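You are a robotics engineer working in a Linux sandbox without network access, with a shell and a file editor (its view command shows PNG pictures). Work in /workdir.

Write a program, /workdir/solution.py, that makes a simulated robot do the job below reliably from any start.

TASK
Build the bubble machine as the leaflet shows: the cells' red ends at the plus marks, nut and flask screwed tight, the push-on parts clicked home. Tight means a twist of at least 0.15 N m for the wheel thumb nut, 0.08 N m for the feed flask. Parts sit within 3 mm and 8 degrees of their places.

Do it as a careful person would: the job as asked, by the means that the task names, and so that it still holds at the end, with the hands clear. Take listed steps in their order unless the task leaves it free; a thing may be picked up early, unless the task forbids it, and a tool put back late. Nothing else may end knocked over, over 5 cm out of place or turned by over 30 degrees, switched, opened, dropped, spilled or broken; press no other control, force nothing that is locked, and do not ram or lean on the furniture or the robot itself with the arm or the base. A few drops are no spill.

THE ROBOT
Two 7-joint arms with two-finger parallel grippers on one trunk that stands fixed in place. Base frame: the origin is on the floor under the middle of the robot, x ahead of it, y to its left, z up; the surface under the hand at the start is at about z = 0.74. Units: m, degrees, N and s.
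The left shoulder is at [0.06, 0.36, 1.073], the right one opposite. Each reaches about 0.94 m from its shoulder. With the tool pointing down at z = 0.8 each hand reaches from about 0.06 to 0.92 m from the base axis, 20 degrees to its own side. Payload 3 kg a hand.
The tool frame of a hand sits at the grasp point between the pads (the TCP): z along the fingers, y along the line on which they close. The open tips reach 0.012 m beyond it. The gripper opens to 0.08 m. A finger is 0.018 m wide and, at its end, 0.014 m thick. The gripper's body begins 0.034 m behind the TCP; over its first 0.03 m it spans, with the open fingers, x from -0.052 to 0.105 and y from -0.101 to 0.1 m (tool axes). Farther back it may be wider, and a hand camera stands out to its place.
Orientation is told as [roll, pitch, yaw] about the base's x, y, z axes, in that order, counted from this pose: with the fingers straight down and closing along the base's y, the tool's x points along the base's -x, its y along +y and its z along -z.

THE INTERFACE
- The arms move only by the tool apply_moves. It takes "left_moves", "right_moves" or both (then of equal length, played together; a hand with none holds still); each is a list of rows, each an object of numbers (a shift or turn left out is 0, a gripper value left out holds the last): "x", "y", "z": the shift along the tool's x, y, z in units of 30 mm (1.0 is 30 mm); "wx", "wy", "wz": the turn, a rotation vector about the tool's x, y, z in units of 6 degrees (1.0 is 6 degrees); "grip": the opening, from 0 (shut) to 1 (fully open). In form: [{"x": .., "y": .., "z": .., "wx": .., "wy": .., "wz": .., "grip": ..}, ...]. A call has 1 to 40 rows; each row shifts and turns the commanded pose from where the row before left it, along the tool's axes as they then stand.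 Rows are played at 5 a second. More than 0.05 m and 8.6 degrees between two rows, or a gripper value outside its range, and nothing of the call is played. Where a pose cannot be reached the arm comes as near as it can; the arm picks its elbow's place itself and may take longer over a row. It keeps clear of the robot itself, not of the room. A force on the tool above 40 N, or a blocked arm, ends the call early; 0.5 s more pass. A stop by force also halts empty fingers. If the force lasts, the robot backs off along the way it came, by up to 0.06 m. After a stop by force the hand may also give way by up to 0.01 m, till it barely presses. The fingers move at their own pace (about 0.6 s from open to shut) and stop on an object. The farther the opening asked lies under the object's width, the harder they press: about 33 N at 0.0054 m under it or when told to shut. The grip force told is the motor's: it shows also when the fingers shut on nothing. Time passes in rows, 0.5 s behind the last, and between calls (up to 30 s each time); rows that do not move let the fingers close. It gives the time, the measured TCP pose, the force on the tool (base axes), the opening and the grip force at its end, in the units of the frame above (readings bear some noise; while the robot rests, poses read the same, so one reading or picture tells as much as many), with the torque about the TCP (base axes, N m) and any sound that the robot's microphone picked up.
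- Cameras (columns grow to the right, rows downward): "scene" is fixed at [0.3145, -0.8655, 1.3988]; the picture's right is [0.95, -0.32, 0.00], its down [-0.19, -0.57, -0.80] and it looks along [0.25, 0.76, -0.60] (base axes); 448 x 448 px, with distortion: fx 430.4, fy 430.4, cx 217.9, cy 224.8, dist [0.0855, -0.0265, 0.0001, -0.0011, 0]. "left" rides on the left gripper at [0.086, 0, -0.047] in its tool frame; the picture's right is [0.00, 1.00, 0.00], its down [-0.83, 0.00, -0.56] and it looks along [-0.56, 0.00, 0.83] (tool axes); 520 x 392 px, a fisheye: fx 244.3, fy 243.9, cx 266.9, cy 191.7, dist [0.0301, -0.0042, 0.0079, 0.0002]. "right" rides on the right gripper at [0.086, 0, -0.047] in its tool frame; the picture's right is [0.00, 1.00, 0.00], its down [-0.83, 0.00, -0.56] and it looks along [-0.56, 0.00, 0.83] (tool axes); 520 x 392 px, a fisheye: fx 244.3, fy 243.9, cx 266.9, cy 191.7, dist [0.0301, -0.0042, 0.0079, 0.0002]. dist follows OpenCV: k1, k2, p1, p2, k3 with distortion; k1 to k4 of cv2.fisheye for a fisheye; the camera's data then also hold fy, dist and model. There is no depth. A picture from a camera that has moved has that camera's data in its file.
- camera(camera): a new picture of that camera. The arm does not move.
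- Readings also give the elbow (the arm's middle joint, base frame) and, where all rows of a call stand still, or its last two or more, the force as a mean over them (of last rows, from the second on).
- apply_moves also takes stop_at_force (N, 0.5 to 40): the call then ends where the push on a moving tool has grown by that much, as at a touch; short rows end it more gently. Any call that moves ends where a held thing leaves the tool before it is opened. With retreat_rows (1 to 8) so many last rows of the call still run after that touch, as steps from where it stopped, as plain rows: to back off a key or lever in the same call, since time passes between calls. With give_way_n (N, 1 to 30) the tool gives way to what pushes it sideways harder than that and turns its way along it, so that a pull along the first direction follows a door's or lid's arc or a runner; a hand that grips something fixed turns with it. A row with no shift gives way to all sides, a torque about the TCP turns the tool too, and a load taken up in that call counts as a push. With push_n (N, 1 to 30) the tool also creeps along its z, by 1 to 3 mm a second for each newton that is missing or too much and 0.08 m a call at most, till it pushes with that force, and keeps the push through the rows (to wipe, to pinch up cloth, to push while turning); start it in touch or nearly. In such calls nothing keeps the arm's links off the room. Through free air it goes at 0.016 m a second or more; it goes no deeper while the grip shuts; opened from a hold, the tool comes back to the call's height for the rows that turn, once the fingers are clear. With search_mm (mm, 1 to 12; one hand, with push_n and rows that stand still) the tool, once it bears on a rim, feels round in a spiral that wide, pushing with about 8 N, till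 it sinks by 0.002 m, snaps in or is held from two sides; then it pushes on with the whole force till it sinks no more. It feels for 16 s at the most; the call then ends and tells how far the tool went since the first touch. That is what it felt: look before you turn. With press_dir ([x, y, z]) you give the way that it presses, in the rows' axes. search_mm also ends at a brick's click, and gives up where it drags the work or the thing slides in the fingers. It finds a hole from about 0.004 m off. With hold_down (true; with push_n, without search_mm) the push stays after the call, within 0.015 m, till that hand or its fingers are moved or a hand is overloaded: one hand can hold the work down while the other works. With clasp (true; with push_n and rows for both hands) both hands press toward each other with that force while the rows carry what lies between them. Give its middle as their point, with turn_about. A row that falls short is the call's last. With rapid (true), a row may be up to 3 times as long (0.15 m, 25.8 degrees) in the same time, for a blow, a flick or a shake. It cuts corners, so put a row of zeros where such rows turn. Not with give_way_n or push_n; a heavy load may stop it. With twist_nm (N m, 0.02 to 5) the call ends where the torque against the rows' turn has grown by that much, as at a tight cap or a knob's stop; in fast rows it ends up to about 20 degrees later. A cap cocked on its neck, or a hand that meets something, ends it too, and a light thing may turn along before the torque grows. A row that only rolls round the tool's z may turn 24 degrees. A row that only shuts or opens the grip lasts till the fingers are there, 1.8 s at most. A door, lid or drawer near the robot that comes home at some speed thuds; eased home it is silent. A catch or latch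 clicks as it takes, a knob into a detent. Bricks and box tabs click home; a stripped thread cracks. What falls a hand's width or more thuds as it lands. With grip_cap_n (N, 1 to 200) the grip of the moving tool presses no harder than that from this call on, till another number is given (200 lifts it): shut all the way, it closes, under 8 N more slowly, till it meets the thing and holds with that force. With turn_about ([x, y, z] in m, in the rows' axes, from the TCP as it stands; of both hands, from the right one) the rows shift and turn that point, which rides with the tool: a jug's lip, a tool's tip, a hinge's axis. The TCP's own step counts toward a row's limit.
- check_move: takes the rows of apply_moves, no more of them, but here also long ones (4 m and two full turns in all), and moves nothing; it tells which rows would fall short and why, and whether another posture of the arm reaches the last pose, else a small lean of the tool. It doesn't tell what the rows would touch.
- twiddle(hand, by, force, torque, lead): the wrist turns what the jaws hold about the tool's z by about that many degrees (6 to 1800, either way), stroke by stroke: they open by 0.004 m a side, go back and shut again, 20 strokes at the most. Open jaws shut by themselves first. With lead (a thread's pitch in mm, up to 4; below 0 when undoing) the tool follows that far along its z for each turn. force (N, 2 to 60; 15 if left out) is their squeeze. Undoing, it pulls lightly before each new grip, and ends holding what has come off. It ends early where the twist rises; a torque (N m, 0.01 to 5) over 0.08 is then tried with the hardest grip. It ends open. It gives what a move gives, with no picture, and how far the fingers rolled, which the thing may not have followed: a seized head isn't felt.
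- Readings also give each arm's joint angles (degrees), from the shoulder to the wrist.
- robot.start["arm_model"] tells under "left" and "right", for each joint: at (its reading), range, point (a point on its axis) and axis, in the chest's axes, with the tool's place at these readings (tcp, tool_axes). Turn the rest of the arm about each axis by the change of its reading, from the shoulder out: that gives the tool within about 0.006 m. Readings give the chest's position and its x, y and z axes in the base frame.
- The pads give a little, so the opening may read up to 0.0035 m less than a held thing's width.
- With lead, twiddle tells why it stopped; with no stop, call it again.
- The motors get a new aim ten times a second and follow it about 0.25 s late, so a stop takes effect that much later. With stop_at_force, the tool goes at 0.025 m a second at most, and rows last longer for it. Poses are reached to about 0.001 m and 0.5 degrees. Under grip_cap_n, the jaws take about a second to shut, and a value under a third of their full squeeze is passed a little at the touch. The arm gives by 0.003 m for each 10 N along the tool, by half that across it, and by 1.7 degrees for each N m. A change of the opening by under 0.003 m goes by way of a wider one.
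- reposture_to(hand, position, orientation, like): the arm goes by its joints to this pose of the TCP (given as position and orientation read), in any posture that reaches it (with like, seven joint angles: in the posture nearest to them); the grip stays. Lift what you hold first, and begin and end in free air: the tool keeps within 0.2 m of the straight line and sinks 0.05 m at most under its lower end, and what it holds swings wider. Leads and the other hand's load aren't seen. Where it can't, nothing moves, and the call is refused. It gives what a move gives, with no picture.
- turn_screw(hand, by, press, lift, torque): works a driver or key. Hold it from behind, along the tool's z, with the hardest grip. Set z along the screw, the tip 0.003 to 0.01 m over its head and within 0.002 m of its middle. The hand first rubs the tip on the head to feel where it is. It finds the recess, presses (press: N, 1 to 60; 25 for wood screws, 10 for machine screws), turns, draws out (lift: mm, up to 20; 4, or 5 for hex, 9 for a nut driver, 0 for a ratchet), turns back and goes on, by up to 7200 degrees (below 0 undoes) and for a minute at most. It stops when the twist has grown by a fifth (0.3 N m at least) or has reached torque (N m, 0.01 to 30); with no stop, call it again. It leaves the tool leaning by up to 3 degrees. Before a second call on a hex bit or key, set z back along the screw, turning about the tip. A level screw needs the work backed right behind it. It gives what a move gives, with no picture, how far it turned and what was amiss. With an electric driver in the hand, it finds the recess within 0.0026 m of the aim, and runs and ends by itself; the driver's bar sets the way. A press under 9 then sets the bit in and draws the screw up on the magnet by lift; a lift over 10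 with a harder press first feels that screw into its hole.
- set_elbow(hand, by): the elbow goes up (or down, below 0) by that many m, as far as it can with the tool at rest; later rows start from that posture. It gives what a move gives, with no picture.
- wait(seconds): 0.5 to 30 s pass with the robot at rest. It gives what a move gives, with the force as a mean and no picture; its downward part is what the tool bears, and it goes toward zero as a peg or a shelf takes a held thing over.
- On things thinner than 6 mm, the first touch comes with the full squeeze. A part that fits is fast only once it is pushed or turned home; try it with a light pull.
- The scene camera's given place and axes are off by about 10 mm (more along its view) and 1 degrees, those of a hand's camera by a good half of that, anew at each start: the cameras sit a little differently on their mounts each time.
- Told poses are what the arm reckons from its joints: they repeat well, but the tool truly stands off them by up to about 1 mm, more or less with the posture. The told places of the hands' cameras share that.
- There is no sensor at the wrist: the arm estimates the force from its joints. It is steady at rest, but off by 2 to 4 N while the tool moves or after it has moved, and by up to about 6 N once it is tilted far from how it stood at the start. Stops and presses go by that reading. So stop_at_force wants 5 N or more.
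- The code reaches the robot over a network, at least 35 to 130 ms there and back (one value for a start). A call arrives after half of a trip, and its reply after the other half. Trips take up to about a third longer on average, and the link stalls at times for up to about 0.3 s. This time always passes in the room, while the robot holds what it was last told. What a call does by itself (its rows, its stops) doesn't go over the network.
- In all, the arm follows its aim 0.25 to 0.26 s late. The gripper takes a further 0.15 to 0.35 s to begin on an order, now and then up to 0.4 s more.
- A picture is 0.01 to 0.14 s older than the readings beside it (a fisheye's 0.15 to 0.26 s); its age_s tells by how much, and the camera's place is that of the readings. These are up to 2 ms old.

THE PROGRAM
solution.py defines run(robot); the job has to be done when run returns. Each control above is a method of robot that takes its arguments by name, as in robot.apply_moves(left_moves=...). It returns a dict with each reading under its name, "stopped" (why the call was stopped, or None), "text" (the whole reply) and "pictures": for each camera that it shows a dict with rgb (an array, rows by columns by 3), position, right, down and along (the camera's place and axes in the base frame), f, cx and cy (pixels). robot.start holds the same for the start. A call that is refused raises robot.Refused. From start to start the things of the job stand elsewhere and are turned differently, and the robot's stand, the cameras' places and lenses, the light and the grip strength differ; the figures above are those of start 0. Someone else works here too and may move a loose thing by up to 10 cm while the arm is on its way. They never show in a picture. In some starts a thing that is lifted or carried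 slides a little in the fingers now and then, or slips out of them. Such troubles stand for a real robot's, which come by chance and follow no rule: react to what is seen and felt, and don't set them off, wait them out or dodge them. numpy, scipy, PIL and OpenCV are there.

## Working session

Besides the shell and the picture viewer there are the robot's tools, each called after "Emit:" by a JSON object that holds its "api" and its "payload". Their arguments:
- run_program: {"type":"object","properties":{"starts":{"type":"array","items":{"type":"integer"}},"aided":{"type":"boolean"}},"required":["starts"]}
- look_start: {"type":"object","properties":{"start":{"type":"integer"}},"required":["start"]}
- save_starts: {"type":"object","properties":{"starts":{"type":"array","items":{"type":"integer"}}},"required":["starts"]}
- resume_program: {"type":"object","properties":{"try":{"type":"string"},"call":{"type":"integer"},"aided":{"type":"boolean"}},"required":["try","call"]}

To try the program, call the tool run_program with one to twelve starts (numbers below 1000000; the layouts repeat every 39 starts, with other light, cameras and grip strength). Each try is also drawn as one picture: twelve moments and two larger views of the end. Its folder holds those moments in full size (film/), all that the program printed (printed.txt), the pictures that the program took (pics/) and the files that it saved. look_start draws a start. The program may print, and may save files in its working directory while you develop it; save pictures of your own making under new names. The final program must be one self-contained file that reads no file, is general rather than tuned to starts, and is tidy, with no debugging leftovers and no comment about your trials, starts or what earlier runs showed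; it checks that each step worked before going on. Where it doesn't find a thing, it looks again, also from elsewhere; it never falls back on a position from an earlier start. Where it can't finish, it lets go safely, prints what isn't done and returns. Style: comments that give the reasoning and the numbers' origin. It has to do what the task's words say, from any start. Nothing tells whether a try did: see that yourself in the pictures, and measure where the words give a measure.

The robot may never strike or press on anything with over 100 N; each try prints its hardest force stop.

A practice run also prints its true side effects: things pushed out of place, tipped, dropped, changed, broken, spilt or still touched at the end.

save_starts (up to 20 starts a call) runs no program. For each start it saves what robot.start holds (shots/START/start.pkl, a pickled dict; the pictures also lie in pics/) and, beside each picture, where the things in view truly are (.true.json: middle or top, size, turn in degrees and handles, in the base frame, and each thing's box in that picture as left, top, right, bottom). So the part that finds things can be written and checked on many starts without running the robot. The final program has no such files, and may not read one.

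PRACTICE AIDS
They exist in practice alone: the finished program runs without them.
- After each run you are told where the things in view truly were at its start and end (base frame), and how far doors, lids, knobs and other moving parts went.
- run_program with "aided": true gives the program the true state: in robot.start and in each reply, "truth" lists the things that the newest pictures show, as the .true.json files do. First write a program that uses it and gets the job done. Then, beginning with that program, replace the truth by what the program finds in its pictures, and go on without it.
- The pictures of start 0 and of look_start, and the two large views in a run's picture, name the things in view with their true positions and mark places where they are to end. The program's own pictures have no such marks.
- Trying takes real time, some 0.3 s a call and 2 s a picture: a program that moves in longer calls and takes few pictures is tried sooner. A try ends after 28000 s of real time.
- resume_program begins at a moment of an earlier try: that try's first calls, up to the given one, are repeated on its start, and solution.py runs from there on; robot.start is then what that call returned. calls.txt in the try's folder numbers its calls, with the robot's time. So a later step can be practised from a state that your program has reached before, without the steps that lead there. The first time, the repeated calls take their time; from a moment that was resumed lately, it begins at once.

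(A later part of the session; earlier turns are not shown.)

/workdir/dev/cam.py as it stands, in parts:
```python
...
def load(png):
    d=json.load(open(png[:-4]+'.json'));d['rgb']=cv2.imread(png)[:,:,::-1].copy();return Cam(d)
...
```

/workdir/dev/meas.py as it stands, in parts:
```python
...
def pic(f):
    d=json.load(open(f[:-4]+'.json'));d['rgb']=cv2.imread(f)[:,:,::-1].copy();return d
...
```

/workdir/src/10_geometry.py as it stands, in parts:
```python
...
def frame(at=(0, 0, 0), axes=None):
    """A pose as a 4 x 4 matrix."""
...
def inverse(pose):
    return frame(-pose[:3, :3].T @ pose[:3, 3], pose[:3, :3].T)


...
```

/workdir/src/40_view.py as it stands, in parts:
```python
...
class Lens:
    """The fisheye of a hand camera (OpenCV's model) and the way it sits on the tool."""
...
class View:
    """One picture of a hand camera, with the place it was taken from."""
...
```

```bash
cd /workdir && cat dev/lib.py dev/meas.py dev/m2.py dev/m3.py dev/cam.py dev/mont.py; ls runs/005_start3 runs/005_start3/pics | head -70; ls runs/004_start0/pics | wc -l
```

```text
import glob,os,json,pickle,sys
def loadsrc(upto='99'):
    g={}
    for f in sorted(glob.glob('/workdir/src/*.py')):
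        if os.path.basename(f)[:2]<=upto: exec(compile(open(f).read(),f,'exec'),g)
    return g
from lib import *
globals().update(loadsrc('49'))
import cam as C
def pic(f):
    d=json.load(open(f[:-4]+'.json'));d['rgb']=cv2.imread(f)[:,:,::-1].copy();return d
def fingermask(v,px):
    return (px[:,1]>250)&((px[:,0]<215)|(px[:,0]>335))|(px[:,1]>345)
def fitdims(views,build,dims,free,pose,posefree=(0,1,5),lens=False,jitter=0,reaches=(8,5,3,2,1.5,1.5),others=(),verbose=True,prior=3.0,mask=fingermask):
    dims=dict(dims);lenses=list({id(v.lens):v.lens for v in views}.values()) if lens else []
    for v in views:
        if not hasattr(v,'told0'): v.told0=v.told.copy();v.jit=np.zeros(6)
    for reach in reaches:
        sh=build(dims);E=[Edges(v,sh,pose,others) for v in views]
        for e in E:
            e.search(pose,reach)
            if mask: e.trust*=~mask(e.view,e.pixels)
        r=np.concatenate([e.misses(pose) for e in E]);tr=np.concatenate([e.trust for e in E]);J=[];pw=[];pr=[]
        eps=1e-6
        for k in free:
            d=dict(dims);d[k]+=1e-4;s2=build(d);col=[]
            for e in E:
                p0=e.points;P=s2.edges(carry(inverse(pose),e.view.pose[:3,3]))[0]
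                e.points=P[e.index];col.append(e.misses(pose));e.points=p0
            c=(np.concatenate(col)-r)/1e-4;c[abs(c)>50]=0
            J.append(c);pw.append(1/prior);pr.append(0)
        for i in posefree:
            st=np.zeros(6);st[i]=eps;J.append((np.concatenate([e.misses(pose@nudge(st)) for e in E])-r)/eps);pw.append(1);pr.append(0)
        for L in lenses:
            for i in range(6):
                st=np.zeros(6);st[i]=eps
                J.append((np.concatenate([e.misses(pose,e.view.pose@nudge(st) if e.view.lens is L else None) for e in E])-r)/eps);pw.append(1/(.006 if i<3 else .015));pr.append(twist_of(L.error)[i])
        if jitter:
            for v in views:
                for i in range(6):
                    st=np.zeros(6);st[i]=eps
                    J.append((np.concatenate([e.misses(pose,v.pose@nudge(st) if e.view is v else None) for e in E])-r)/eps);pw.append(jitter/(.0004 if i<3 else .001));pr.append(v.jit[i])
        J=np.array(J).T;pw=np.array(pw);pr=np.array(pr);x=np.zeros(J.shape[1])
        for it in range(8):
            rr=r+J@x;sc=max(0.4,reach/3*(1 if it<3 else .6));w=tr/(1+(rr/sc)**2)**2/(1.0**2)
            H=J.T@(J*w[:,None])+np.diag(pw**2);x=-np.linalg.solve(H,J.T@(w*r)+pw**2*pr)
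        sd=np.sqrt(np.diag(np.linalg.inv(H)));i=0
        for k in free: dims[k]+=x[i];i+=1
        st=np.zeros(6);st[list(posefree)]=x[i:i+len(posefree)];i+=len(posefree);pose=pose@nudge(st)
        for L in lenses: L.error=L.error@nudge(x[i:i+6]);i+=6
        if jitter:
            for v in views: v.jit=v.jit+x[i:i+6];v.told=v.told0@nudge(v.jit);i+=6
    if verbose:
        print('rms',np.sqrt((tr*np.minimum(rr**2,1)).sum()/tr.sum()).round(2),'n',tr.sum().round(),'/',len(tr),'pose',pose[:3,3].round(4),round(yaw_of(pose),2),round(lean_of(pose),2))
        print('  ',', '.join(f'{k}={dims[k]:.2f}({sd[i]:.2f})' for i,k in enumerate(free)))
        for L in lenses: t=twist_of(L.error);print('   lens',(t[:3]*1e3).round(2),np.degrees(t[3:]).round(2))
    return dims,pose,E
def draw(E,pose,out,scale=4,cols=3,size=None,gain=1.3,at=None,raw=False):
    ims=[]
    for e in E:
        if not len(e.points): continue
        px=e.view.project(carry(pose,e.points));c=(px.min(0)+px.max(0))/2 if at is None else e.view.project(carry(pose,np.array(at)*MM))
        w=size or (np.ptp(px,axis=0).max()+16);k=scale*150/w
        M=np.array([[-k,0,k*c[0]+75*scale],[0,-k,k*c[1]+75*scale]])
        im=cv2.warpAffine(np.clip(e.view.rgb[:,:,::-1]*gain,0,255).astype(np.uint8),M,(int(150*scale),int(150*scale)),flags=cv2.INTER_CUBIC)
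        if raw: ims.append(im.copy())
        for p,t in zip(px@M[:,:2].T+M[:,2],e.trust): cv2.circle(im,(int(p[0]*8),int(p[1]*8)),9,(0,255,255) if t>.1 else (0,0,255),-1,cv2.LINE_AA,3)
        ims.append(im)
    from mont import mont
    if out: mont(ims,out,cols)
    return ims
from meas import *
fs=sorted(glob.glob('../runs/004_start0/pics/*right.png'))[1:]
L=Lens(pic(fs[0]));V=[View(pic(f),L) for f in fs]
L.error=pickle.load(open('L004r.pkl','rb'))
def base(d):
    g=type('g',(),d);H=g.H
    P=[block('purple',(-g.L,g.L),(-g.W,g.W),(g.F,H)),block('purple',(g.px-g.pw,g.px+g.pw),(g.ay-g.pw,g.ay+g.pw),(H,g.ph)),
       block('purple',(g.px-g.qw,g.px+g.qw),(g.ay-g.qw,g.ay+g.qw),(g.ph,g.qh)),
       tube('purple',g.mi,g.mo,H,g.mh,g.mx,g.ay),tube('purple',g.di,g.do,H,g.dh,g.mx,g.ay),tube('purple',g.ri,g.ro,H,g.rh,g.rx,g.ay),
       *square_tube('purple',(g.gi,g.gj),(g.go,g.gp),H,g.gh,g.gx,g.ay),rod('steel',g.kr,H,g.kh,g.kx,g.ky)]
    for c in (g.c1,g.c2):
        for s in (-1,1):
            P.append(block('purple',sorted((c+s*g.wi,c+s*g.wo)),(g.cy-g.ww,g.cy+g.ww),(H,g.wh)))
            for t in (-1,1): P.append(block('purple',sorted((c+s*g.ti,c+s*g.to)),sorted((g.cy+t*g.ui,g.cy+t*g.uo)),(H,g.th)))
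            P.append(block('white',(c+s*g.sx-5,c+s*g.sx+5),(g.sy-1.2,g.sy+1.2),(H,H+.1)))
        P.append(block('white',(c+g.sx-1.2,c+g.sx+1.2),(g.sy-5,g.sy+5),(H,H+.1)))
    return Shape(*P)
d=dict(L=133.5,W=70,H=18,F=0,px=116,ay=25,pw=8,ph=91,qw=4,qh=105,mi=12.8,mo=16,mh=30,mx=-88.5,di=21,do=24.5,dh=26,ri=27,ro=30,rh=24,rx=63.5,gi=18.7,gj=12.7,go=21.7,gp=15.7,gh=30,gx=-12.5,kr=3,kh=30,kx=-110,ky=-45,c1=-45,c2=22,cy=-45,wi=26,wo=28.5,ww=12.5,wh=32,ti=18,to=24,ui=7.6,uo=10,th=27,sx=18.5,sy=-64)
pose=upright(.5759,-.1175,.74,-84.8)
if __name__=='__main__':
    fr=[k for k in d if k not in('L','W')]
    d,pose,E=fitdims(V[:13],base,d,['mx','rx','gx','kx','ky','c1','c2','cy','sx','sy','mh','dh','rh','gh','wh','th'],pose,lens=True,jitter=1,reaches=(2.5,2.5,2.5))
    d,pose,E=fitdims(V[:13],base,d,fr,pose,lens=True,jitter=1,reaches=(2.5,2,2,1.5))
    draw([E[i] for i in (0,7,8,9,10,12)],pose,'../v/a.png',size=260,scale=4.4,at=(-10,-10,20))
    pickle.dump(L.error,open('L004r2.pkl','wb'));pickle.dump(d,open('based.pkl','wb'))
from meas import *
from m2 import base
from mont import mont
fs=sorted(glob.glob('../runs/004_start0/pics/*right.png'))[1:]
L=Lens(pic(fs[0]));V=[View(pic(f),L) for f in fs]
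L.error=pickle.load(open('L004r2.pkl','rb'));bd=pickle.load(open('based.pkl','rb'))
fs=sorted(glob.glob('../runs/004_start0/pics/*left.png'))[1:]
LL=Lens(pic(fs[0]));W=[View(pic(f),LL) for f in fs]
LL.error=nudge(np.array([-.005,0,0,0,0,0]))
_,bp,E=fitdims(W[:5]+W[17:19],base,bd,[],upright(.577,-.119,.74,-84),lens=True,reaches=(15,10,6,4,3,2.5,2),jitter=1)
G=lambda d:type('g',(),d)
def hub(d):
    g=G(d);return Shape(lathe('white',[(g.b,0),(g.R,0),(g.R,g.t),(g.r,g.t),(g.r,g.h),(g.b,g.h)]),*[block('white',(g.pr-g.pw,g.pr+g.pw),(-g.pw,g.pw),(g.t,g.ph),yaw=60*k) for k in range(6)])
def nut(d):
    g=G(d);return Shape(lathe('red',[(g.b,0),(g.R,0),(g.R,g.t),(g.r,g.t),(g.r,g.h),(g.b,g.h)]))
def wand(d):
    g=G(d);return Shape(*square_tube('pink',(g.i,g.i),(g.o,g.o),0,g.h),block('pink',(g.o,g.x-g.R+.3),(-g.w,g.w),(g.z,g.t)),tube('pink',g.r,g.R,g.z,g.t,g.x))
def knob(d):
    g=G(d);return Shape(lathe('black',[(0,0),(g.r0,0),(g.r0,g.t),(g.r,g.t+.5),(g.r,g.h-1),(g.r-1,g.h),(0,g.h)]))
def arm(d):
    g=G(d);return Shape(*square_tube('grey',(g.i,g.i),(g.o,g.o),0,g.h),block('grey',(g.o,g.x-g.R+.3),(-g.w,g.w),(g.z,g.t)),lathe('grey',[(0,0),(g.R,0),(g.R,g.ch),(g.r,g.ch),(g.r,g.f),(0,g.f)],g.x))
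def gear(d):
    g=G(d);return Shape(block('yellow',(-g.a,g.a),(-g.b,g.b),(0,g.h)),rod('white',g.r,g.h,g.h2),rod('steel',g.r2,g.h2,g.h3),rod('steel',g.r3,g.h3,g.h4))
def dish(d):
    g=G(d);return Shape(lathe('blue',[(0,0),(g.R,0),(g.R,g.h),(g.r,g.h),(g.r,g.f),(g.R2,g.f),(g.R2,g.h2),(g.r2,g.h2),(g.r2,g.f),(0,g.f)]))
def duct(d):
    g=G(d);return Shape(tube('teal',g.r,g.R,0,g.h))
def motor(d):
    g=G(d);return Shape(rod('black',g.R,0,g.f),rod('steel',g.R,g.f,g.h),rod('steel',g.r,g.h,g.h2))
def wick(d):
    g=G(d);return Shape(rod('olive',g.R,0,g.h))
def flask(d):
    g=G(d);return Shape(rod('yellow',g.r,0,g.n),lathe('sky',[(0,g.n),(g.r,g.n),(g.R,g.s),(g.R,g.h-g.c),(g.R-g.c,g.h),(0,g.h)]),tube('white',g.R,g.R+.1,g.l0,g.l1))
def stand(d):
    g=G(d);return Shape(block('wood',(-g.a,g.a),(-g.b,g.b),(0,g.h)),rod('black',g.r,g.h,g.h+.05))
def rack(d):
    g=G(d);return Shape(block('wood',(-g.a,g.a),(-g.b,g.b),(0,g.h)))
def cover(d):
    g=G(d);return Shape(block('white',(-g.a,g.a),(-g.b,g.b),(0,g.h)))
def cell(d):
    g=G(d);return Shape(rod('green',g.R,-g.a,g.m),rod('red',g.R,g.m,g.b))
def near(P,VS,n):
    P=np.array([P[0],P[1],.755]);ok=[v for v in VS if v.shows(v.project(P[None]),20)[0] and not fingermask(v,v.project(P[None])+[0,10])[0]]
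    return sorted(ok,key=lambda v:np.linalg.norm(v.pose[:3,3]-P))[:n]
def wp(x,y,yaw,off): return upright(x,y,.74,yaw)@frame((-off*MM,0,0))
J=dict(
hub=(hub,dict(b=4.2,R=41,t=4,r=10,h=18,pr=32,pw=2.8,ph=16),upright(.652,-.313,.74,-92),V),
nut=(nut,dict(b=3.2,R=28,t=3,r=13,h=18),upright(.677,-.439,.74,0),V),
wand=(wand,dict(i=3.2,o=7,h=14,x=43,R=17,r=12.5,w=2.8,z=0,t=4),wp(.51,-.389,126,26.5),V),
knob=(knob,dict(r0=10.5,r=11,t=13,h=18),upright(.566,-.311,.74,0),V),
arm=(arm,dict(i=4.4,o=9,h=15,x=52.3,R=15,r=11,w=6,z=0,t=6,ch=20,f=4),wp(.764,-.19,116,0),V),
gear=(gear,dict(a=18,b=12,h=42,r=8,h2=58,r2=3.8,h3=76,r3=3,h4=91),upright(.537,.185,.74,-177),W),
dish=(dish,dict(R=26,h=26,r=23.5,f=3,R2=16,h2=13,r2=13.6),upright(.642,.246,.74,0),W),
duct=(duct,dict(R=28,r=25.5,h=58),upright(.644,.127,.74,0),W),
motor=(motor,dict(R=12,f=3,h=26,r=2,h2=38),upright(.788,.166,.74,0),W),
wick=(wick,dict(R=13,h=52),upright(.821,.065,.74,0),W),
flask=(flask,dict(r=9.5,n=16,R=17,s=22,h=62,c=3,l0=26,l1=50),upright(.803,-.017,.74,0),W+V),
stand=(stand,dict(a=30,b=30,h=20,r=11),upright(.715,-.002,.74,0),W),
rack=(rack,dict(a=46,b=32,h=6),upright(.446,.114,.74,0),W),
cover=(cover,dict(a=65,b=16,h=20),upright(.43,-.089,.74,109),V),
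cell=(cell,dict(R=7,a=25,m=15,b=24),upright(.553,.108,.747,-161)@frame(axes=turn('y',90)),W),
)
ims=[]
for k in sys.argv[1:]:
    f,d,p,VS=J[k];vs=near(p[:3,3],VS,6);print(k)
    pf=(0,1,5) if k!='cell' else (1,3)
    d,p,E=fitdims(vs,f,d,[],p,posefree=pf,reaches=(15,10,6,4),verbose=False)
    d,p,E=fitdims(vs,f,d,list(d),p,posefree=pf,reaches=(5,4,3,2.5,2,2),jitter=1.5)
    ims+=draw(E[:5],p,None,scale=2.6)
mont(ims,'../v/a.png',5)
import numpy as np,cv2,json,pickle
class Cam:
    def __init__(s,d):
        s.p=np.array(d['position'],float);s.R=np.array([d['right'],d['down'],d['along']],float).T
        u,_,vt=np.linalg.svd(s.R);s.R=u@vt
        s.K=np.array([[d['f'],0,d['cx']],[0,d.get('fy',d['f']),d['cy']],[0,0,1.]]);s.D=np.array(d['dist'],float);s.fish=d['model']=='fisheye'
        s.rgb=d.get('rgb')
    def proj(s,P):
        P=np.asarray(P,float);sh=P.shape[:-1];q=(P.reshape(-1,3)-s.p)@s.R
        if s.fish:
            r=np.hypot(q[:,0],q[:,1])+1e-12;t=np.arctan2(r,q[:,2]);t2=t*t;k=s.D
            td=t*(1+t2*(k[0]+t2*(k[1]+t2*(k[2]+t2*k[3]))))
            uv=np.stack([s.K[0,0]*td*q[:,0]/r+s.K[0,2],s.K[1,1]*td*q[:,1]/r+s.K[1,2]],1)
        else:
            uv=cv2.projectPoints(q,np.zeros(3),np.zeros(3),s.K,s.D)[0][:,0]
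        return uv.reshape(sh+(2,))
    def ray(s,uv):
        uv=np.asarray(uv,float);sh=uv.shape[:-1];uv=uv.reshape(-1,2)
        if s.fish:
            x=(uv[:,0]-s.K[0,2])/s.K[0,0];y=(uv[:,1]-s.K[1,2])/s.K[1,1];td=np.hypot(x,y)+1e-12;t=td.copy();k=s.D
            for _ in range(12):
                t2=t*t;t=td/(1+t2*(k[0]+t2*(k[1]+t2*(k[2]+t2*k[3]))))
            d=np.stack([np.sin(t)*x/td,np.sin(t)*y/td,np.cos(t)],1)
        else:
            n=cv2.undistortPoints(uv[:,None],s.K,s.D)[:,0];d=np.c_[n,np.ones(len(n))];d/=np.linalg.norm(d,axis=1)[:,None]
        return (d@s.R.T).reshape(sh+(3,))
    def onz(s,uv,z):
        d=s.ray(uv);return s.p+d*((z-s.p[2])/d[...,2:3])
def load(png):
    d=json.load(open(png[:-4]+'.json'));d['rgb']=cv2.imread(png)[:,:,::-1].copy();return Cam(d)
def tri(obs):
    A=np.zeros((3,3));b=np.zeros(3)
    for c,uv in obs:
        d=c.ray(uv);M=np.eye(3)-np.outer(d,d);A+=M;b+=M@c.p
    return np.linalg.solve(A,b)
def truth(s):
    T={}
    for c in ['scene','left','right']:
        for t in json.load(open(f'/workdir/shots/{s}/pics/000_{c}.true.json'))['things']:
            T[(t['name'],tuple(t['centre']))]=t
    return list(T.values())
def ortho(c,x0,x1,y0,y1,z,res):
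    # picture with base x up and base y to the left
    xs=np.arange(x1,x0,-res);ys=np.arange(y1,y0,-res)
    X,Y=np.meshgrid(xs,ys,indexing='ij');uv=c.proj(np.stack([X,Y,np.full_like(X,z)],-1)).astype(np.float32)
    return cv2.remap(c.rgb,uv[...,0],uv[...,1],cv2.INTER_CUBIC)
import sys,cv2,numpy as np
def mont(files,out,cols=3,scale=1.0,crop=None,rot=False,labels=True):
    ims=[]
    for f in files:
        im=cv2.imread(f) if isinstance(f,str) else f
        if crop: im=im[crop[1]:crop[3],crop[0]:crop[2]]
        if rot: im=im[::-1,::-1].copy()
        im=cv2.resize(im,None,fx=scale,fy=scale,interpolation=cv2.INTER_CUBIC)
        if labels and isinstance(f,str): cv2.putText(im,'/'.join(f.split('/')[-3:]),(3,12),0,0.4,(0,255,255),1)
        ims.append(im)
    h=max(i.shape[0] for i in ims);w=max(i.shape[1] for i in ims)
    rows=(len(ims)+cols-1)//cols
    M=np.zeros((rows*h,cols*w,3),np.uint8)
    for k,i in enumerate(ims):
        M[k//cols*h:k//cols*h+i.shape[0],k%cols*w:k%cols*w+i.shape[1]]=i
    cv2.imwrite(out,M)
if __name__=='__main__':
    mont(sys.argv[4:],sys.argv[1],int(sys.argv[2]),float(sys.argv[3]))
runs/005_start3:
calls.txt
film
film.png
log.pkl
pics
printed.txt
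solution.py

runs/005_start3/pics:
000_left.json
000_left.png
000_right.json
000_right.png
000_scene.json
000_scene.png
005_right.json
005_right.png
008_right.json
008_right.png
012_right.json
012_right.png
016_right.json
016_right.png
019_right.json
019_right.png
023_right.json
023_right.png
027_right.json
027_right.png
030_right.json
030_right.png
034_right.json
034_right.png
037_right.json
037_right.png
060_left.json
060_left.png
063_left.json
063_left.png
067_left.json
067_left.png
071_left.json
071_left.png
074_left.json
074_left.png
078_left.json
078_left.png
082_left.json
082_left.png
085_left.json
085_left.png
089_left.json
089_left.png
092_left.json
092_left.png
92
```

View /workdir/start0/pics/000_scene.png

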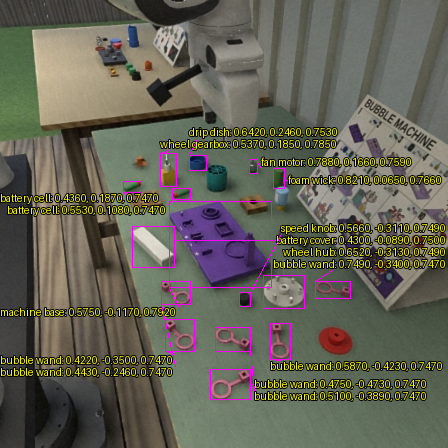

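```bash
cd /workdir && python dev/mont.py v/a.png 5 0.75 $(for i in 1 2 3 4 5 6 7 8 9 10 11 12 13 14 15 16 17 18 19 20; do echo shots/$i/pics/000_scene.png; done); ls runs/003_start0/pics; cat runs/005_start3/calls.txt | head -20; cat runs/005_start3/printed.txt | head -50
```

```text
000_left.json
000_left.png
000_right.json
000_right.png
000_scene.json
000_scene.png
003_right.json
003_right.png
006_right.json
006_right.png
008_right.json
008_right.png
010_right.json
010_right.png
012_right.json
012_right.png
015_right.json
015_right.png
017_right.json
017_right.png
019_right.json
019_right.png
021_right.json
021_right.png
024_right.json
024_right.png
026_right.json
026_right.png
028_right.json
028_right.png
1 2.8 s apply_moves
2 4.2 s apply_moves
3 5.3 s wait
4 5.4 s camera
5 6.8 s apply_moves
6 7.9 s wait
7 8.0 s camera
8 10.9 s apply_moves
9 12.0 s wait
10 12.1 s camera
11 14.9 s apply_moves
12 16.0 s wait
13 16.1 s camera
14 19.9 s apply_moves
15 21.0 s wait
16 21.1 s camera
17 24.1 s apply_moves
18 25.2 s wait
19 25.2 s camera
20 27.3 s apply_moves
t=2.8 left [0.4487, 0.4997, 1.0492] [-0.2, -0.1, -0.1] err [-1.3 -0.3 -0.8] F [0.2, -3.7, -0.5] w 0.08 0.0 None []
t=4.2 right [0.4437, -0.2038, 0.9608] [-0.1, 0.1, 0.0] err [-0.2  0.2  0. ] F [-0.4, 0.1, 1.0] w 0.08 0.1 None []
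t=6.8 right [0.5611, -0.2042, 0.906] [-0.1, 30.2, 0.0] err [ 0.4 -0.2  0.4] F [-0.7, -0.4, 0.3] w 0.08 0.1 None []
t=10.9 right [0.5231, -0.2259, 0.917] [0.2, 10.0, 80.1] err [-0.  -0.  -0.5] F [1.5, -0.8, -0.7] w 0.08 0.1 None []
t=14.9 right [0.5844, -0.2247, 0.9284] [0.0, 0.1, 160.0] err [ 0.5 -0.   0.6] F [0.3, -0.9, -0.1] w 0.08 0.0 None []
t=19.9 right [0.542, -0.2592, 0.9081] [20.1, 9.7, 40.1] err [-0.  -0.3 -0.4] F [0.5, -0.9, -0.4] w 0.04 0.0 None []
t=24.1 right [0.5134, -0.1861, 0.9176] [0.2, 10.1, -50.4] err [0.7 0.9 0.1] F [1.0, -0.3, -1.1] w 0.016 0.0 None []
t=27.3 right [0.4316, -0.1593, 0.9159] [-15.1, -9.9, 0.2] err [-0.7 -0.9 -0.1] F [2.3, -1.2, 0.2] w 0.08 0.1 None []
t=30.2 right [0.5207, -0.2024, 1.0758] [0.0, 24.6, 0.1] err [0.3 1.6 0. ] F [0.7, -0.1, -0.2] w 0.08 0.1 None []
t=33.6 right [0.5257, -0.4549, 0.9006] [0.1, 0.7, 0.3] err [-1.3 -0.9  0.6] F [0.3, -0.4, 0.7] w 0.08 0.1 None []
t=36.2 right [0.5776, -0.304, 0.8997] [-0.1, 0.0, -0.1] err [ 0.6  0.  -0.3] F [-0.5, -0.8, 0.3] w 0.08 0.0 None []
t=38.2 right [0.5776, -0.304, 0.9001] [0.1, -0.1, 0.0] err None F [0.4, -0.2, 1.8] w 0.08 0.0 None []
t=39.0 right [0.5776, -0.304, 0.9001] [0.1, -0.1, 0.0] err None F [0.4, 0.0, 1.4] w 0.08 0.0 None []
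t=39.8 right [0.5765, -0.304, 0.9006] [0.1, -0.2, 0.0] err None F [1.2, -0.4, 0.9] w 0.08 0.1 None []
t=40.6 right [0.5766, -0.304, 0.9002] [0.1, -0.1, 0.0] err None F [0.8, -0.7, -0.1] w 0.08 0.0 None []
t=41.4 right [0.5767, -0.304, 0.9002] [0.1, -0.1, 0.0] err None F [1.0, -1.2, 0.2] w 0.08 0.0 None []
t=42.2 right [0.5766, -0.3039, 0.9002] [0.1, -0.1, 0.0] err None F [0.8, -0.6, 0.2] w 0.08 0.1 None []
t=43.0 right [0.5765, -0.3027, 0.9003] [0.1, -0.1, 0.0] err None F [1.0, -0.4, 0.3] w 0.08 0.0 None []
t=43.8 right [0.5766, -0.3027, 0.9004] [0.1, -0.1, 0.0] err None F [1.5, -0.9, 0.4] w 0.08 0.0 None []
t=44.6 right [0.5765, -0.3027, 0.9003] [0.1, -0.1, 0.0] err None F [1.5, -1.6, 0.7] w 0.08 0.0 None []
t=45.4 right [0.5765, -0.3027, 0.9004] [0.1, -0.1, 0.0] err None F [1.9, -1.9, 0.8] w 0.08 0.1 None []
t=46.2 right [0.5766, -0.3026, 0.899] [0.1, -0.1, 0.0] err None F [0.4, -1.4, 1.0] w 0.08 0.1 None []
t=47.0 right [0.5766, -0.3026, 0.8992] [0.1, -0.1, 0.0] err None F [0.4, -1.0, 1.1] w 0.08 0.1 None []
t=47.8 right [0.5766, -0.3026, 0.8992] [0.1, -0.1, 0.0] err None F [0.2, -1.0, 1.0] w 0.08 0.1 None []
t=48.5 right [0.5766, -0.3026, 0.8992] [0.1, -0.1, 0.0] err None F [0.4, -0.9, 1.0] w 0.08 0.1 None []
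t=49.4 right [0.5766, -0.3026, 0.8992] [0.1, -0.1, 0.0] err None F [0.8, -1.3, 0.6] w 0.08 0.1 None []
t=51.4 right [0.4484, -0.4997, 1.0492] [0.2, -0.3, 0.1] err [-1.6  0.3 -0.8] F [0.3, -0.8, -0.4] w 0.08 0.1 None []
t=55.5 left [0.4441, -0.2038, 0.9619] [0.2, 0.0, 0.0] err [0.2 0.2 1.1] F [-0.5, -1.5, 0.4] w 0.08 0.1 None []
t=58.6 left [0.5413, -0.2041, 0.9148] [0.1, 24.8, -0.1] err [-19.4  -0.1   9.2] F [0.7, -2.9, 1.3] w 0.08 0.1 None []
t=62.6 left [0.5238, -0.1816, 0.9182] [-0.1, 9.9, -79.9] err [0.7 0.5 0.7] F [1.9, -2.4, -1.4] w 0.08 0.0 None []
t=66.6 left [0.5833, -0.1831, 0.9281] [-0.1, 0.1, -160.2] err [-0.6  0.2  0.3] F [-0.2, -2.2, -0.4] w 0.08 0.1 None []
t=71.6 left [0.542, -0.1498, 0.9086] [-20.0, 10.0, -39.6] err [-0.  -0.7  0.1] F [2.4, -4.4, 1.2] w 0.04 0.0 None []
t=75.8 left [0.5132, -0.2198, 0.9181] [0.2, 10.0, 50.1] err [0.5 1.2 0.6] F [2.1, -1.6, -1.0] w 0.016 0.1 None []
t=79.0 left [0.4332, -0.2491, 0.9151] [15.0, -9.8, 0.2] err [ 0.9  0.5 -0.9] F [1.5, -0.8, -1.5] w 0.0795 0.3 None []
t=82.0 left [0.5094, -0.2078, 1.0573] [1.9, 20.6, 0.3] err [-11.   -3.8 -18.5] F [0.8, -2.9, 0.2] w 0.0795 0.1 None []
t=85.9 left [0.5258, 0.0454, 0.8996] [-0.1, 0.0, -0.1] err [-1.2 -0.6 -0.4] F [-1.6, -2.5, 0.2] w 0.0795 0.0 None []
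t=88.6 left [0.5775, -0.1037, 0.8992] [-0.1, 0.3, 0.4] err [ 0.5  0.3 -0.8] F [0.2, -1.6, -0.8] w 0.0795 0.1 None []
t=90.6 left [0.5776, -0.1036, 0.8996] [-0.2, 0.2, 0.4] err None F [-0.8, -1.6, -0.4] w 0.0795 0.1 None []
t=91.4 left [0.5776, -0.1036, 0.8996] [-0.2, 0.2, 0.4] err None F [-0.8, -1.5, -0.1] w 0.0795 0.0 None []
t=92.2 left [0.5776, -0.1036, 0.8996] [-0.2, 0.2, 0.4] err None F [-0.6, -1.6, 0.1] w 0.0795 0.0 None []
t=92.9 left [0.5766, -0.1029, 0.8996] [-0.2, 0.2, 0.4] err None F [-0.6, -2.4, -0.1] w 0.0795 0.2 None []
t=93.7 left [0.5766, -0.1029, 0.8995] [-0.2, 0.2, 0.4] err None F [-0.3, -2.3, -0.3] w 0.0795 0.0 None []
t=94.5 left [0.5766, -0.1029, 0.8995] [-0.2, 0.2, 0.4] err None F [-0.6, -2.3, 0.0] w 0.0795 0.0 None []
t=95.3 left [0.5766, -0.1029, 0.8995] [-0.2, 0.2, 0.4] err None F [-0.4, -2.3, -0.3] w 0.0795 0.1 None []
t=96.1 left [0.5766, -0.1029, 0.8995] [-0.2, 0.2, 0.4] err None F [-0.4, -2.2, -0.2] w 0.0795 0.0 None []
t=96.9 left [0.5766, -0.1029, 0.8995] [-0.2, 0.2, 0.4] err None F [-0.3, -2.2, -0.2] w 0.0795 0.0 None []
t=97.7 left [0.5766, -0.1029, 0.8995] [-0.2, 0.2, 0.4] err None F [-0.1, -2.2, 0.1] w 0.0795 0.0 None []
t=98.5 left [0.5773, -0.1021, 0.8986] [-0.2, 0.2, 0.4] err None F [-0.3, -1.8, 0.3] w 0.0795 0.0 None []
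t=99.3 left [0.5772, -0.1022, 0.8986] [-0.2, 0.2, 0.4] err None F [-0.2, -1.7, 0.1] w 0.0795 0.1 None []
t=100.1 left [0.5773, -0.1021, 0.8986] [-0.2, 0.2, 0.4] err None F [-0.3, -1.8, 0.4] w 0.0795 0.0 None []
```

View /workdir/v/a.png

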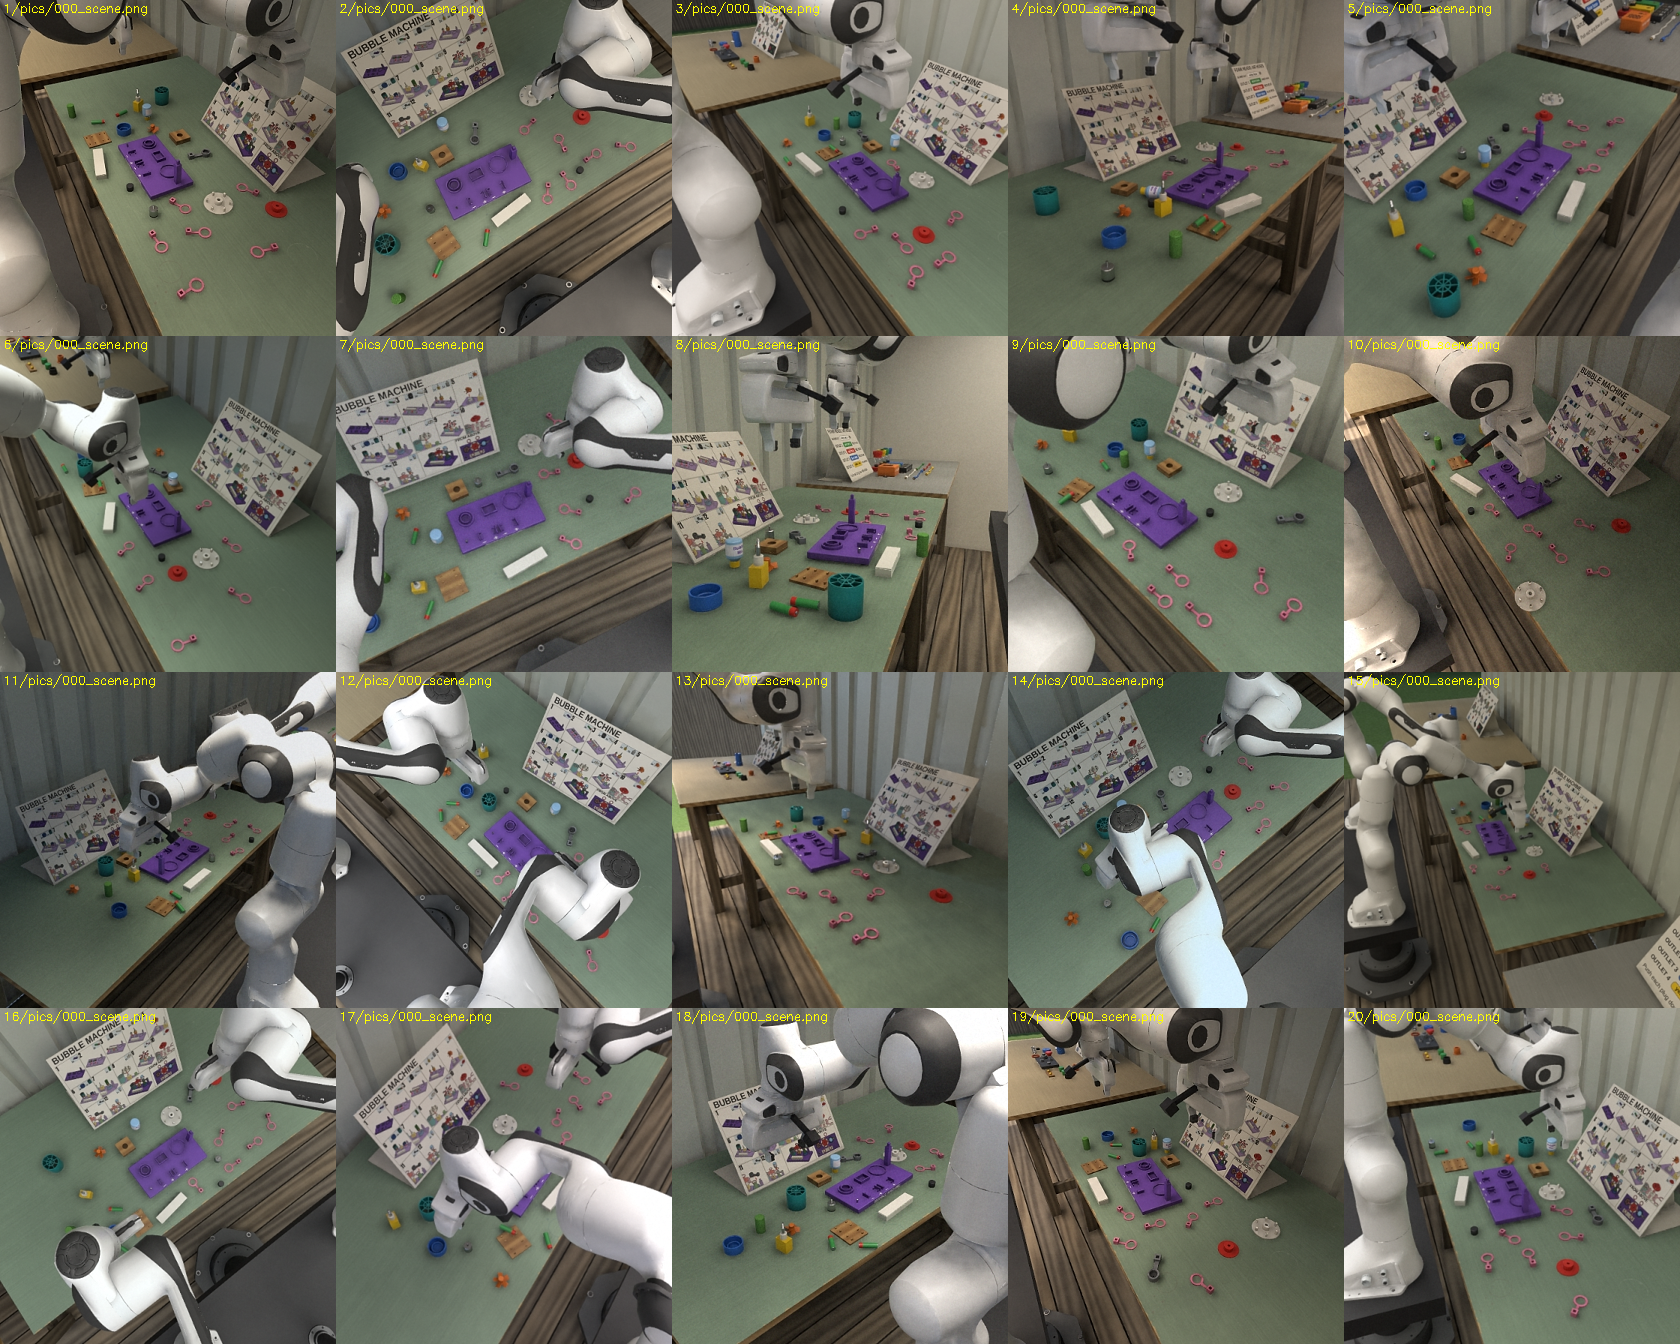

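```bash
cd /workdir/dev && cat > logs.py <<'EOF'
from meas import *
def readlog(run):
    out=[];f=open(f'/workdir/runs/{run}/log.pkl','rb')
    while True:
        try: out.append(pickle.load(f))
        except EOFError: break
    return out
def toolpose(r,h):
    return frame(r[h+'_position'],Rotation.from_euler('xyz',r[h+'_orientation'],degrees=True).as_matrix()@HAND_DOWN)
def pictures(run,h):
    lg=readlog(run);fs=sorted(glob.glob(f'/workdir/runs/{run}/pics/*_{h}.png'))
    rs=[r for n,k,r in lg if r.get('pictures') and h in r['pictures']]
    assert len(fs)==len(rs),(len(fs),len(rs))
    return [(pic(f),r) for f,r in zip(fs,rs)]
EOF
cat > a1.py <<'EOF'
from logs import *
np.set_printoptions(suppress=True,linewidth=200)
for run in ['005_start3','005_start8']:
  for h in ('right','left'):
    P=pictures(run,h);L=Lens(P[0][0])
    for p,r in P:
        v=View(p,L);T=inverse(toolpose(r,h))@v.told
        print(run,h,(T[:3,3]*1e3).round(2),np.degrees(Rotation.from_matrix(T[:3,:3]).as_euler('xyz')).round(2),p.get('age_s'))
print(P[3][1]['pictures'][h]); print(P[3][1]['text']);print({k:v for k,v in P[3][1].items() if k not in('text','pictures','truth')})
lg=readlog('005_start3');print(lg[2][2]['text'])
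print({k:v for k,v in lg[0][2].items() if k not in('text','pictures','truth')})
EOF
python a1.py
```

```text
005_start3 right [ 86.4  -0.1 -47.8] [-34.24  -0.03  90.01] 0.218Traceback (most recent call last):
  File "/workdir/dev/a1.py", line 7, in <module>
    v=View(p,L);T=inverse(toolpose(r,h))@v.told
                          ~~~~~~~~^^^^^
  File "/workdir/dev/logs.py", line 9, in toolpose
    return frame(r[h+'_position'],Rotation.from_euler('xyz',r[h+'_orientation'],degrees=True).as_matrix()@HAND_DOWN)
                 ~^^^^^^^^^^^^^^^
KeyError: 'right_position'
```

```bash
cd /workdir/dev && python - <<'EOF'
from logs import *
lg=readlog('005_start3')
for i in (0,2,3,4):
    n,k,r=lg[i]
    print(n,k if n!='apply_moves' else '',{a:b for a,b in r.items() if a not in('truth','arm_model')});print()
print(lg[0][2]['arm_model'])
EOF
```

```text
start {} {'stopped': None, 'text': 'clock: 0.0\nleft_position: [0.686, 0.1347, 1.0761]\nleft_orientation: [0.0, 0.0, 0.0]\nleft_force: [0.0, 0.0, 0.0]\nleft_ft_torque: [0.0, 0.0, 0.0]\nleft_gripper_width: 0.08\nleft_grasp_force: 0.1\nleft_joint angles: [18.0, 20.7, 2.1, 89.8, -0.8, 69.6, 20.2]\nleft_elbow: [0.239, 0.299, 1.3399]\nright_position: [0.4463, -0.2948, 1.069]\nright_orientation: [0.0, 0.0, 0.0]\nright_force: [0.0, 0.0, 0.0]\nright_ft_torque: [0.0, 0.0, 0.0]\nright_gripper_width: 0.08\nright_grasp_force: 0.0\nright_joint angles: [4.7, -27.4, 4.5, 146.5, 2.4, 60.8, 7.6]\nright_elbow: [-0.013, -0.3591, 1.3911]\nchest position: [-0.0002, -0.0, 1.073]\nchest axes: [[1.0, -0.0002, 0.0], [0.0002, 1.0, 0.0], [0.0, 0.0, 1.0]]', 'clock': 0.0, 'left_position': [0.686, 0.1347, 1.0761], 'left_orientation': [0.0, 0.0, 0.0], 'left_force': [0.0, 0.0, 0.0], 'left_ft_torque': [0.0, 0.0, 0.0], 'left_gripper_width': 0.08, 'left_grasp_force':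 0.1, 'left_joint angles': [18.0, 20.7, 2.1, 89.8, -0.8, 69.6, 20.2], 'left_elbow': [0.239, 0.299, 1.3399], 'right_position': [0.4463, -0.2948, 1.069], 'right_orientation': [0.0, 0.0, 0.0], 'right_force': [0.0, 0.0, 0.0], 'right_ft_torque': [0.0, 0.0, 0.0], 'right_gripper_width': 0.08, 'right_grasp_force': 0.0, 'right_joint angles': [4.7, -27.4, 4.5, 146.5, 2.4, 60.8, 7.6], 'right_elbow': [-0.013, -0.3591, 1.3911], 'chest position': [-0.0002, -0.0, 1.073], 'chest axes': [[1.0, -0.0002, 0.0], [0.0002, 1.0, 0.0], [0.0, 0.0, 1.0]], 'pictures': {'scene': {'position': array([ 0.0391, -0.808 ,  1.3876]), 'right': array([ 0.851 , -0.5251,  0.    ]), 'down': array([-0.3222, -0.5222, -0.7897]), 'along': array([ 0.4147,  0.672 , -0.6136]), 'f': 395.1, 'cx': 217.9, 'cy': 224.8, 'fy': 395.1, 'dist': array([ 0.0855, -0.0265,  0.0001, -0.0011,  0.    ]), 'model': 'radial', 'age_s': 0.102}, 'right': {'position': array([ 0.3599, -0.2949,  1.1168]), 'right': array([ 1.e-04,  1.e+00, -6.e-04]), 'down': array([8.267e-01, 2.000e-04, 5.626e-01]), 'along': array([ 5.626e-01, -5.000e-04, -8.267e-01]), 'f': 244.3, 'cx': 266.9, 'cy': 191.7, 'fy': 243.9, 'dist': array([ 0.0301, -0.0042,  0.0079,  0.0002]), 'model': 'fisheye', 'age_s': 0.218}, 'left': {'position': array([0.6008, 0.1354, 1.1227]), 'right': array([ 3.e-04,  1.e+00, -1.e-03]), 'down': array([8.268e-01, 4.000e-04, 5.625e-01]), 'along': array([ 0.5625, -0.001 , -0.8268]), 'f': 244.3, 'cx': 266.9, 'cy': 191.7, 'fy': 243.9, 'dist': array([ 0.0301, -0.0042,  0.0079,  0.0002]), 'model': 'fisheye', 'age_s': 0.213}}}

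apply_moves  {'stopped': None, 'text': "clock: 4.2\nleft_position: [0.4495, 0.4998, 1.0496]\nleft_orientation: [0.0, 0.0, 0.0]\nleft_force: [-0.9, -3.1, -1.1]\nleft_ft_torque: [0.34, -0.09, -0.06]\nleft_gripper_width: 0.08\nleft_grasp_force: 0.1\nleft_joint angles: [-2.4, -22.8, -16.7, 144.8, -7.6, 57.3, -13.7]\nleft_elbow: [0.0102, 0.3818, 1.395]\nright_position: [0.4437, -0.2038, 0.9608]\nright_orientation: [-0.1, 0.1, 0.0]\nright_force: [-0.4, 0.1, 1.0]\nright_ft_torque: [-0.15, -0.07, 0.26]\nright_gripper_width: 0.08\nright_grasp_force: 0.1\nright_joint angles: [9.2, -13.3, 13.4, 151.2, 4.4, 42.0, 19.0]\nright_elbow: [0.0623, -0.3399, 1.3989]\nright joints allow a turn about the tool's z of: [140.0, -240.0]\nchest position: [-0.0003, -0.0001, 1.073]\nchest axes: [[1.0, 0.0, 0.0001], [0.0, 1.0, 0.0001], [-0.0001, -0.0001, 1.0]]", 'clock': 4.2, 'left_position': [0.4495, 0.4998, 1.0496], 'left_orientation': [0.0, 0.0, 0.0], 'left_force': [-0.9, -3.1, -1.1], 'left_ft_torque': [0.34, -0.09, -0.06], 'left_gripper_width': 0.08, 'left_grasp_force': 0.1, 'left_joint angles': [-2.4, -22.8, -16.7, 144.8, -7.6, 57.3, -13.7], 'left_elbow': [0.0102, 0.3818, 1.395], 'right_position': [0.4437, -0.2038, 0.9608], 'right_orientation': [-0.1, 0.1, 0.0], 'right_force': [-0.4, 0.1, 1.0], 'right_ft_torque': [-0.15, -0.07, 0.26], 'right_gripper_width': 0.08, 'right_grasp_force': 0.1, 'right_joint angles': [9.2, -13.3, 13.4, 151.2, 4.4, 42.0, 19.0], 'right_elbow': [0.0623, -0.3399, 1.3989], "right joints allow a turn about the tool's z of": [140.0, -240.0], 'chest position': [-0.0003, -0.0001, 1.073], 'chest axes': [[1.0, 0.0, 0.0001], [0.0, 1.0, 0.0001], [-0.0001, -0.0001, 1.0]], 'pictures': {}}

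wait {'seconds': 0.5} {'stopped': None, 'text': 'clock: 5.3\nleft_position: [0.4496, 0.5001, 1.0494]\nleft_orientation: [0.0, 0.0, 0.0]\nleft_force: [-0.3, -3.3, -0.7]\nleft_mean force: [-0.38, -3.28, -0.85]\nleft_ft_torque: [0.32, 0.0, -0.04]\nleft_gripper_width: 0.08\nleft_grasp_force: 0.1\nleft_joint angles: [-2.4, -22.8, -16.7, 144.8, -7.6, 57.3, -13.7]\nleft_elbow: [0.0102, 0.3818, 1.395]\nright_position: [0.4438, -0.2036, 0.961]\nright_orientation: [0.0, 0.0, 0.0]\nright_force: [0.9, -0.1, 1.2]\nright_mean force: [0.73, -0.33, 0.7]\nright_ft_torque: [-0.18, 0.04, 0.23]\nright_gripper_width: 0.08\nright_grasp_force: 0.1\nright_joint angles: [9.2, -13.4, 13.3, 151.3, 4.6, 41.8, 18.8]\nright_elbow: [0.0623, -0.3399, 1.3989]\nchest position: [-0.0002, -0.0, 1.073]\nchest axes: [[1.0, 0.0, 0.0], [0.0, 1.0, 0.0], [0.0, 0.0, 1.0]]', 'clock': 5.3, 'left_position': [0.4496, 0.5001, 1.0494], 'left_orientation': [0.0, 0.0, 0.0], 'left_force': [-0.3, -3.3, -0.7], 'left_mean force': [-0.38, -3.28, -0.85], 'left_ft_torque': [0.32, 0.0, -0.04], 'left_gripper_width': 0.08, 'left_grasp_force': 0.1, 'left_joint angles': [-2.4, -22.8, -16.7, 144.8, -7.6, 57.3, -13.7], 'left_elbow': [0.0102, 0.3818, 1.395], 'right_position': [0.4438, -0.2036, 0.961], 'right_orientation': [0.0, 0.0, 0.0], 'right_force': [0.9, -0.1, 1.2], 'right_mean force': [0.73, -0.33, 0.7], 'right_ft_torque': [-0.18, 0.04, 0.23], 'right_gripper_width': 0.08, 'right_grasp_force': 0.1, 'right_joint angles': [9.2, -13.4, 13.3, 151.3, 4.6, 41.8, 18.8], 'right_elbow': [0.0623, -0.3399, 1.3989], 'chest position': [-0.0002, -0.0, 1.073], 'chest axes': [[1.0, 0.0, 0.0], [0.0, 1.0, 0.0], [0.0, 0.0, 1.0]], 'pictures': {}}

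camera {'camera': 'right'} {'stopped': None, 'text': 'taken', 'taken': '', 'pictures': {'right': {'position': array([ 0.3574, -0.2036,  1.0086]), 'right': array([-3.e-04,  1.e+00, -6.e-04]), 'down': array([8.267e-01, 6.000e-04, 5.626e-01]), 'along': array([ 5.626e-01, -3.000e-04, -8.267e-01]), 'f': 244.3, 'cx': 266.9, 'cy': 191.7, 'fy': 243.9, 'dist': array([ 0.0301, -0.0042,  0.0079,  0.0002]), 'model': 'fisheye', 'age_s': 0.216}}}

{'left': {'at': [18.02, 20.66, 2.11, 89.76, -0.79, 69.58, 20.25], 'range': [[-164.0, 164.0], [-99.0, 99.0], [-164.0, 164.0], [6.0, 174.0], [-164.0, 164.0], [-33.0, 179.0], [-209.0, 119.0]], 'point': [[0.06, 0.36, 0.0], [0.06, 0.36, 0.0], [0.166, 0.3255, 0.2957], [0.2385, 0.2988, 0.2666], [0.6034, 0.1652, 0.21], [0.6034, 0.1652, 0.21], [0.686, 0.1347, 0.103]], 'axis': [[0.0, 0.0, -1.0], [0.3093, 0.951, 0.0], [-0.3356, 0.1092, -0.9357], [0.3419, 0.9396, -0.013], [-0.8792, 0.3247, 0.3488], [0.3464, 0.9381, -0.0001], [0.0, 0.0001, 1.0]], 'slides': [False, False, False, False, False, False, False], 'tcp': [0.686, 0.1347, 0.003], 'tool_axes': [[-1.0, 0.0003, 0.0], [0.0004, 1.0, -0.0001], [0.0, -0.0001, -1.0]]}, 'right': {'at': [4.75, -27.4, 4.54, 146.55, 2.39, 60.78, 7.63], 'range': [[-164.0, 164.0], [-99.0, 99.0], [-164.0, 164.0], [6.0, 174.0], [-164.0, 164.0], [-33.0, 179.0], [-209.0, 119.0]], 'point': [[0.06, -0.36, 0.0], [0.06, -0.36, 0.0], [-0.0849, -0.372, 0.2806], [-0.0127, -0.3595, 0.3184], [0.359, -0.3064, 0.203], [0.359, -0.3064, 0.203], [0.4462, -0.2947, 0.096]], 'axis': [[0.0, 0.0, 1.0], [-0.0827, 0.9966, 0.0], [-0.4586, -0.0381, 0.8878], [-0.1525, 0.9876, -0.0364], [0.8652, 0.1156, -0.4879], [-0.1325, 0.9912, 0.0], [0.0003, 0.0, -1.0]], 'slides': [False, False, False, False, False, False, False], 'tcp': [0.4463, -0.2947, -0.004], 'tool_axes':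 [[-1.0, 0.0003, -0.0003], [0.0003, 1.0, 0.0], [0.0003, 0.0, -1.0]]}}
```

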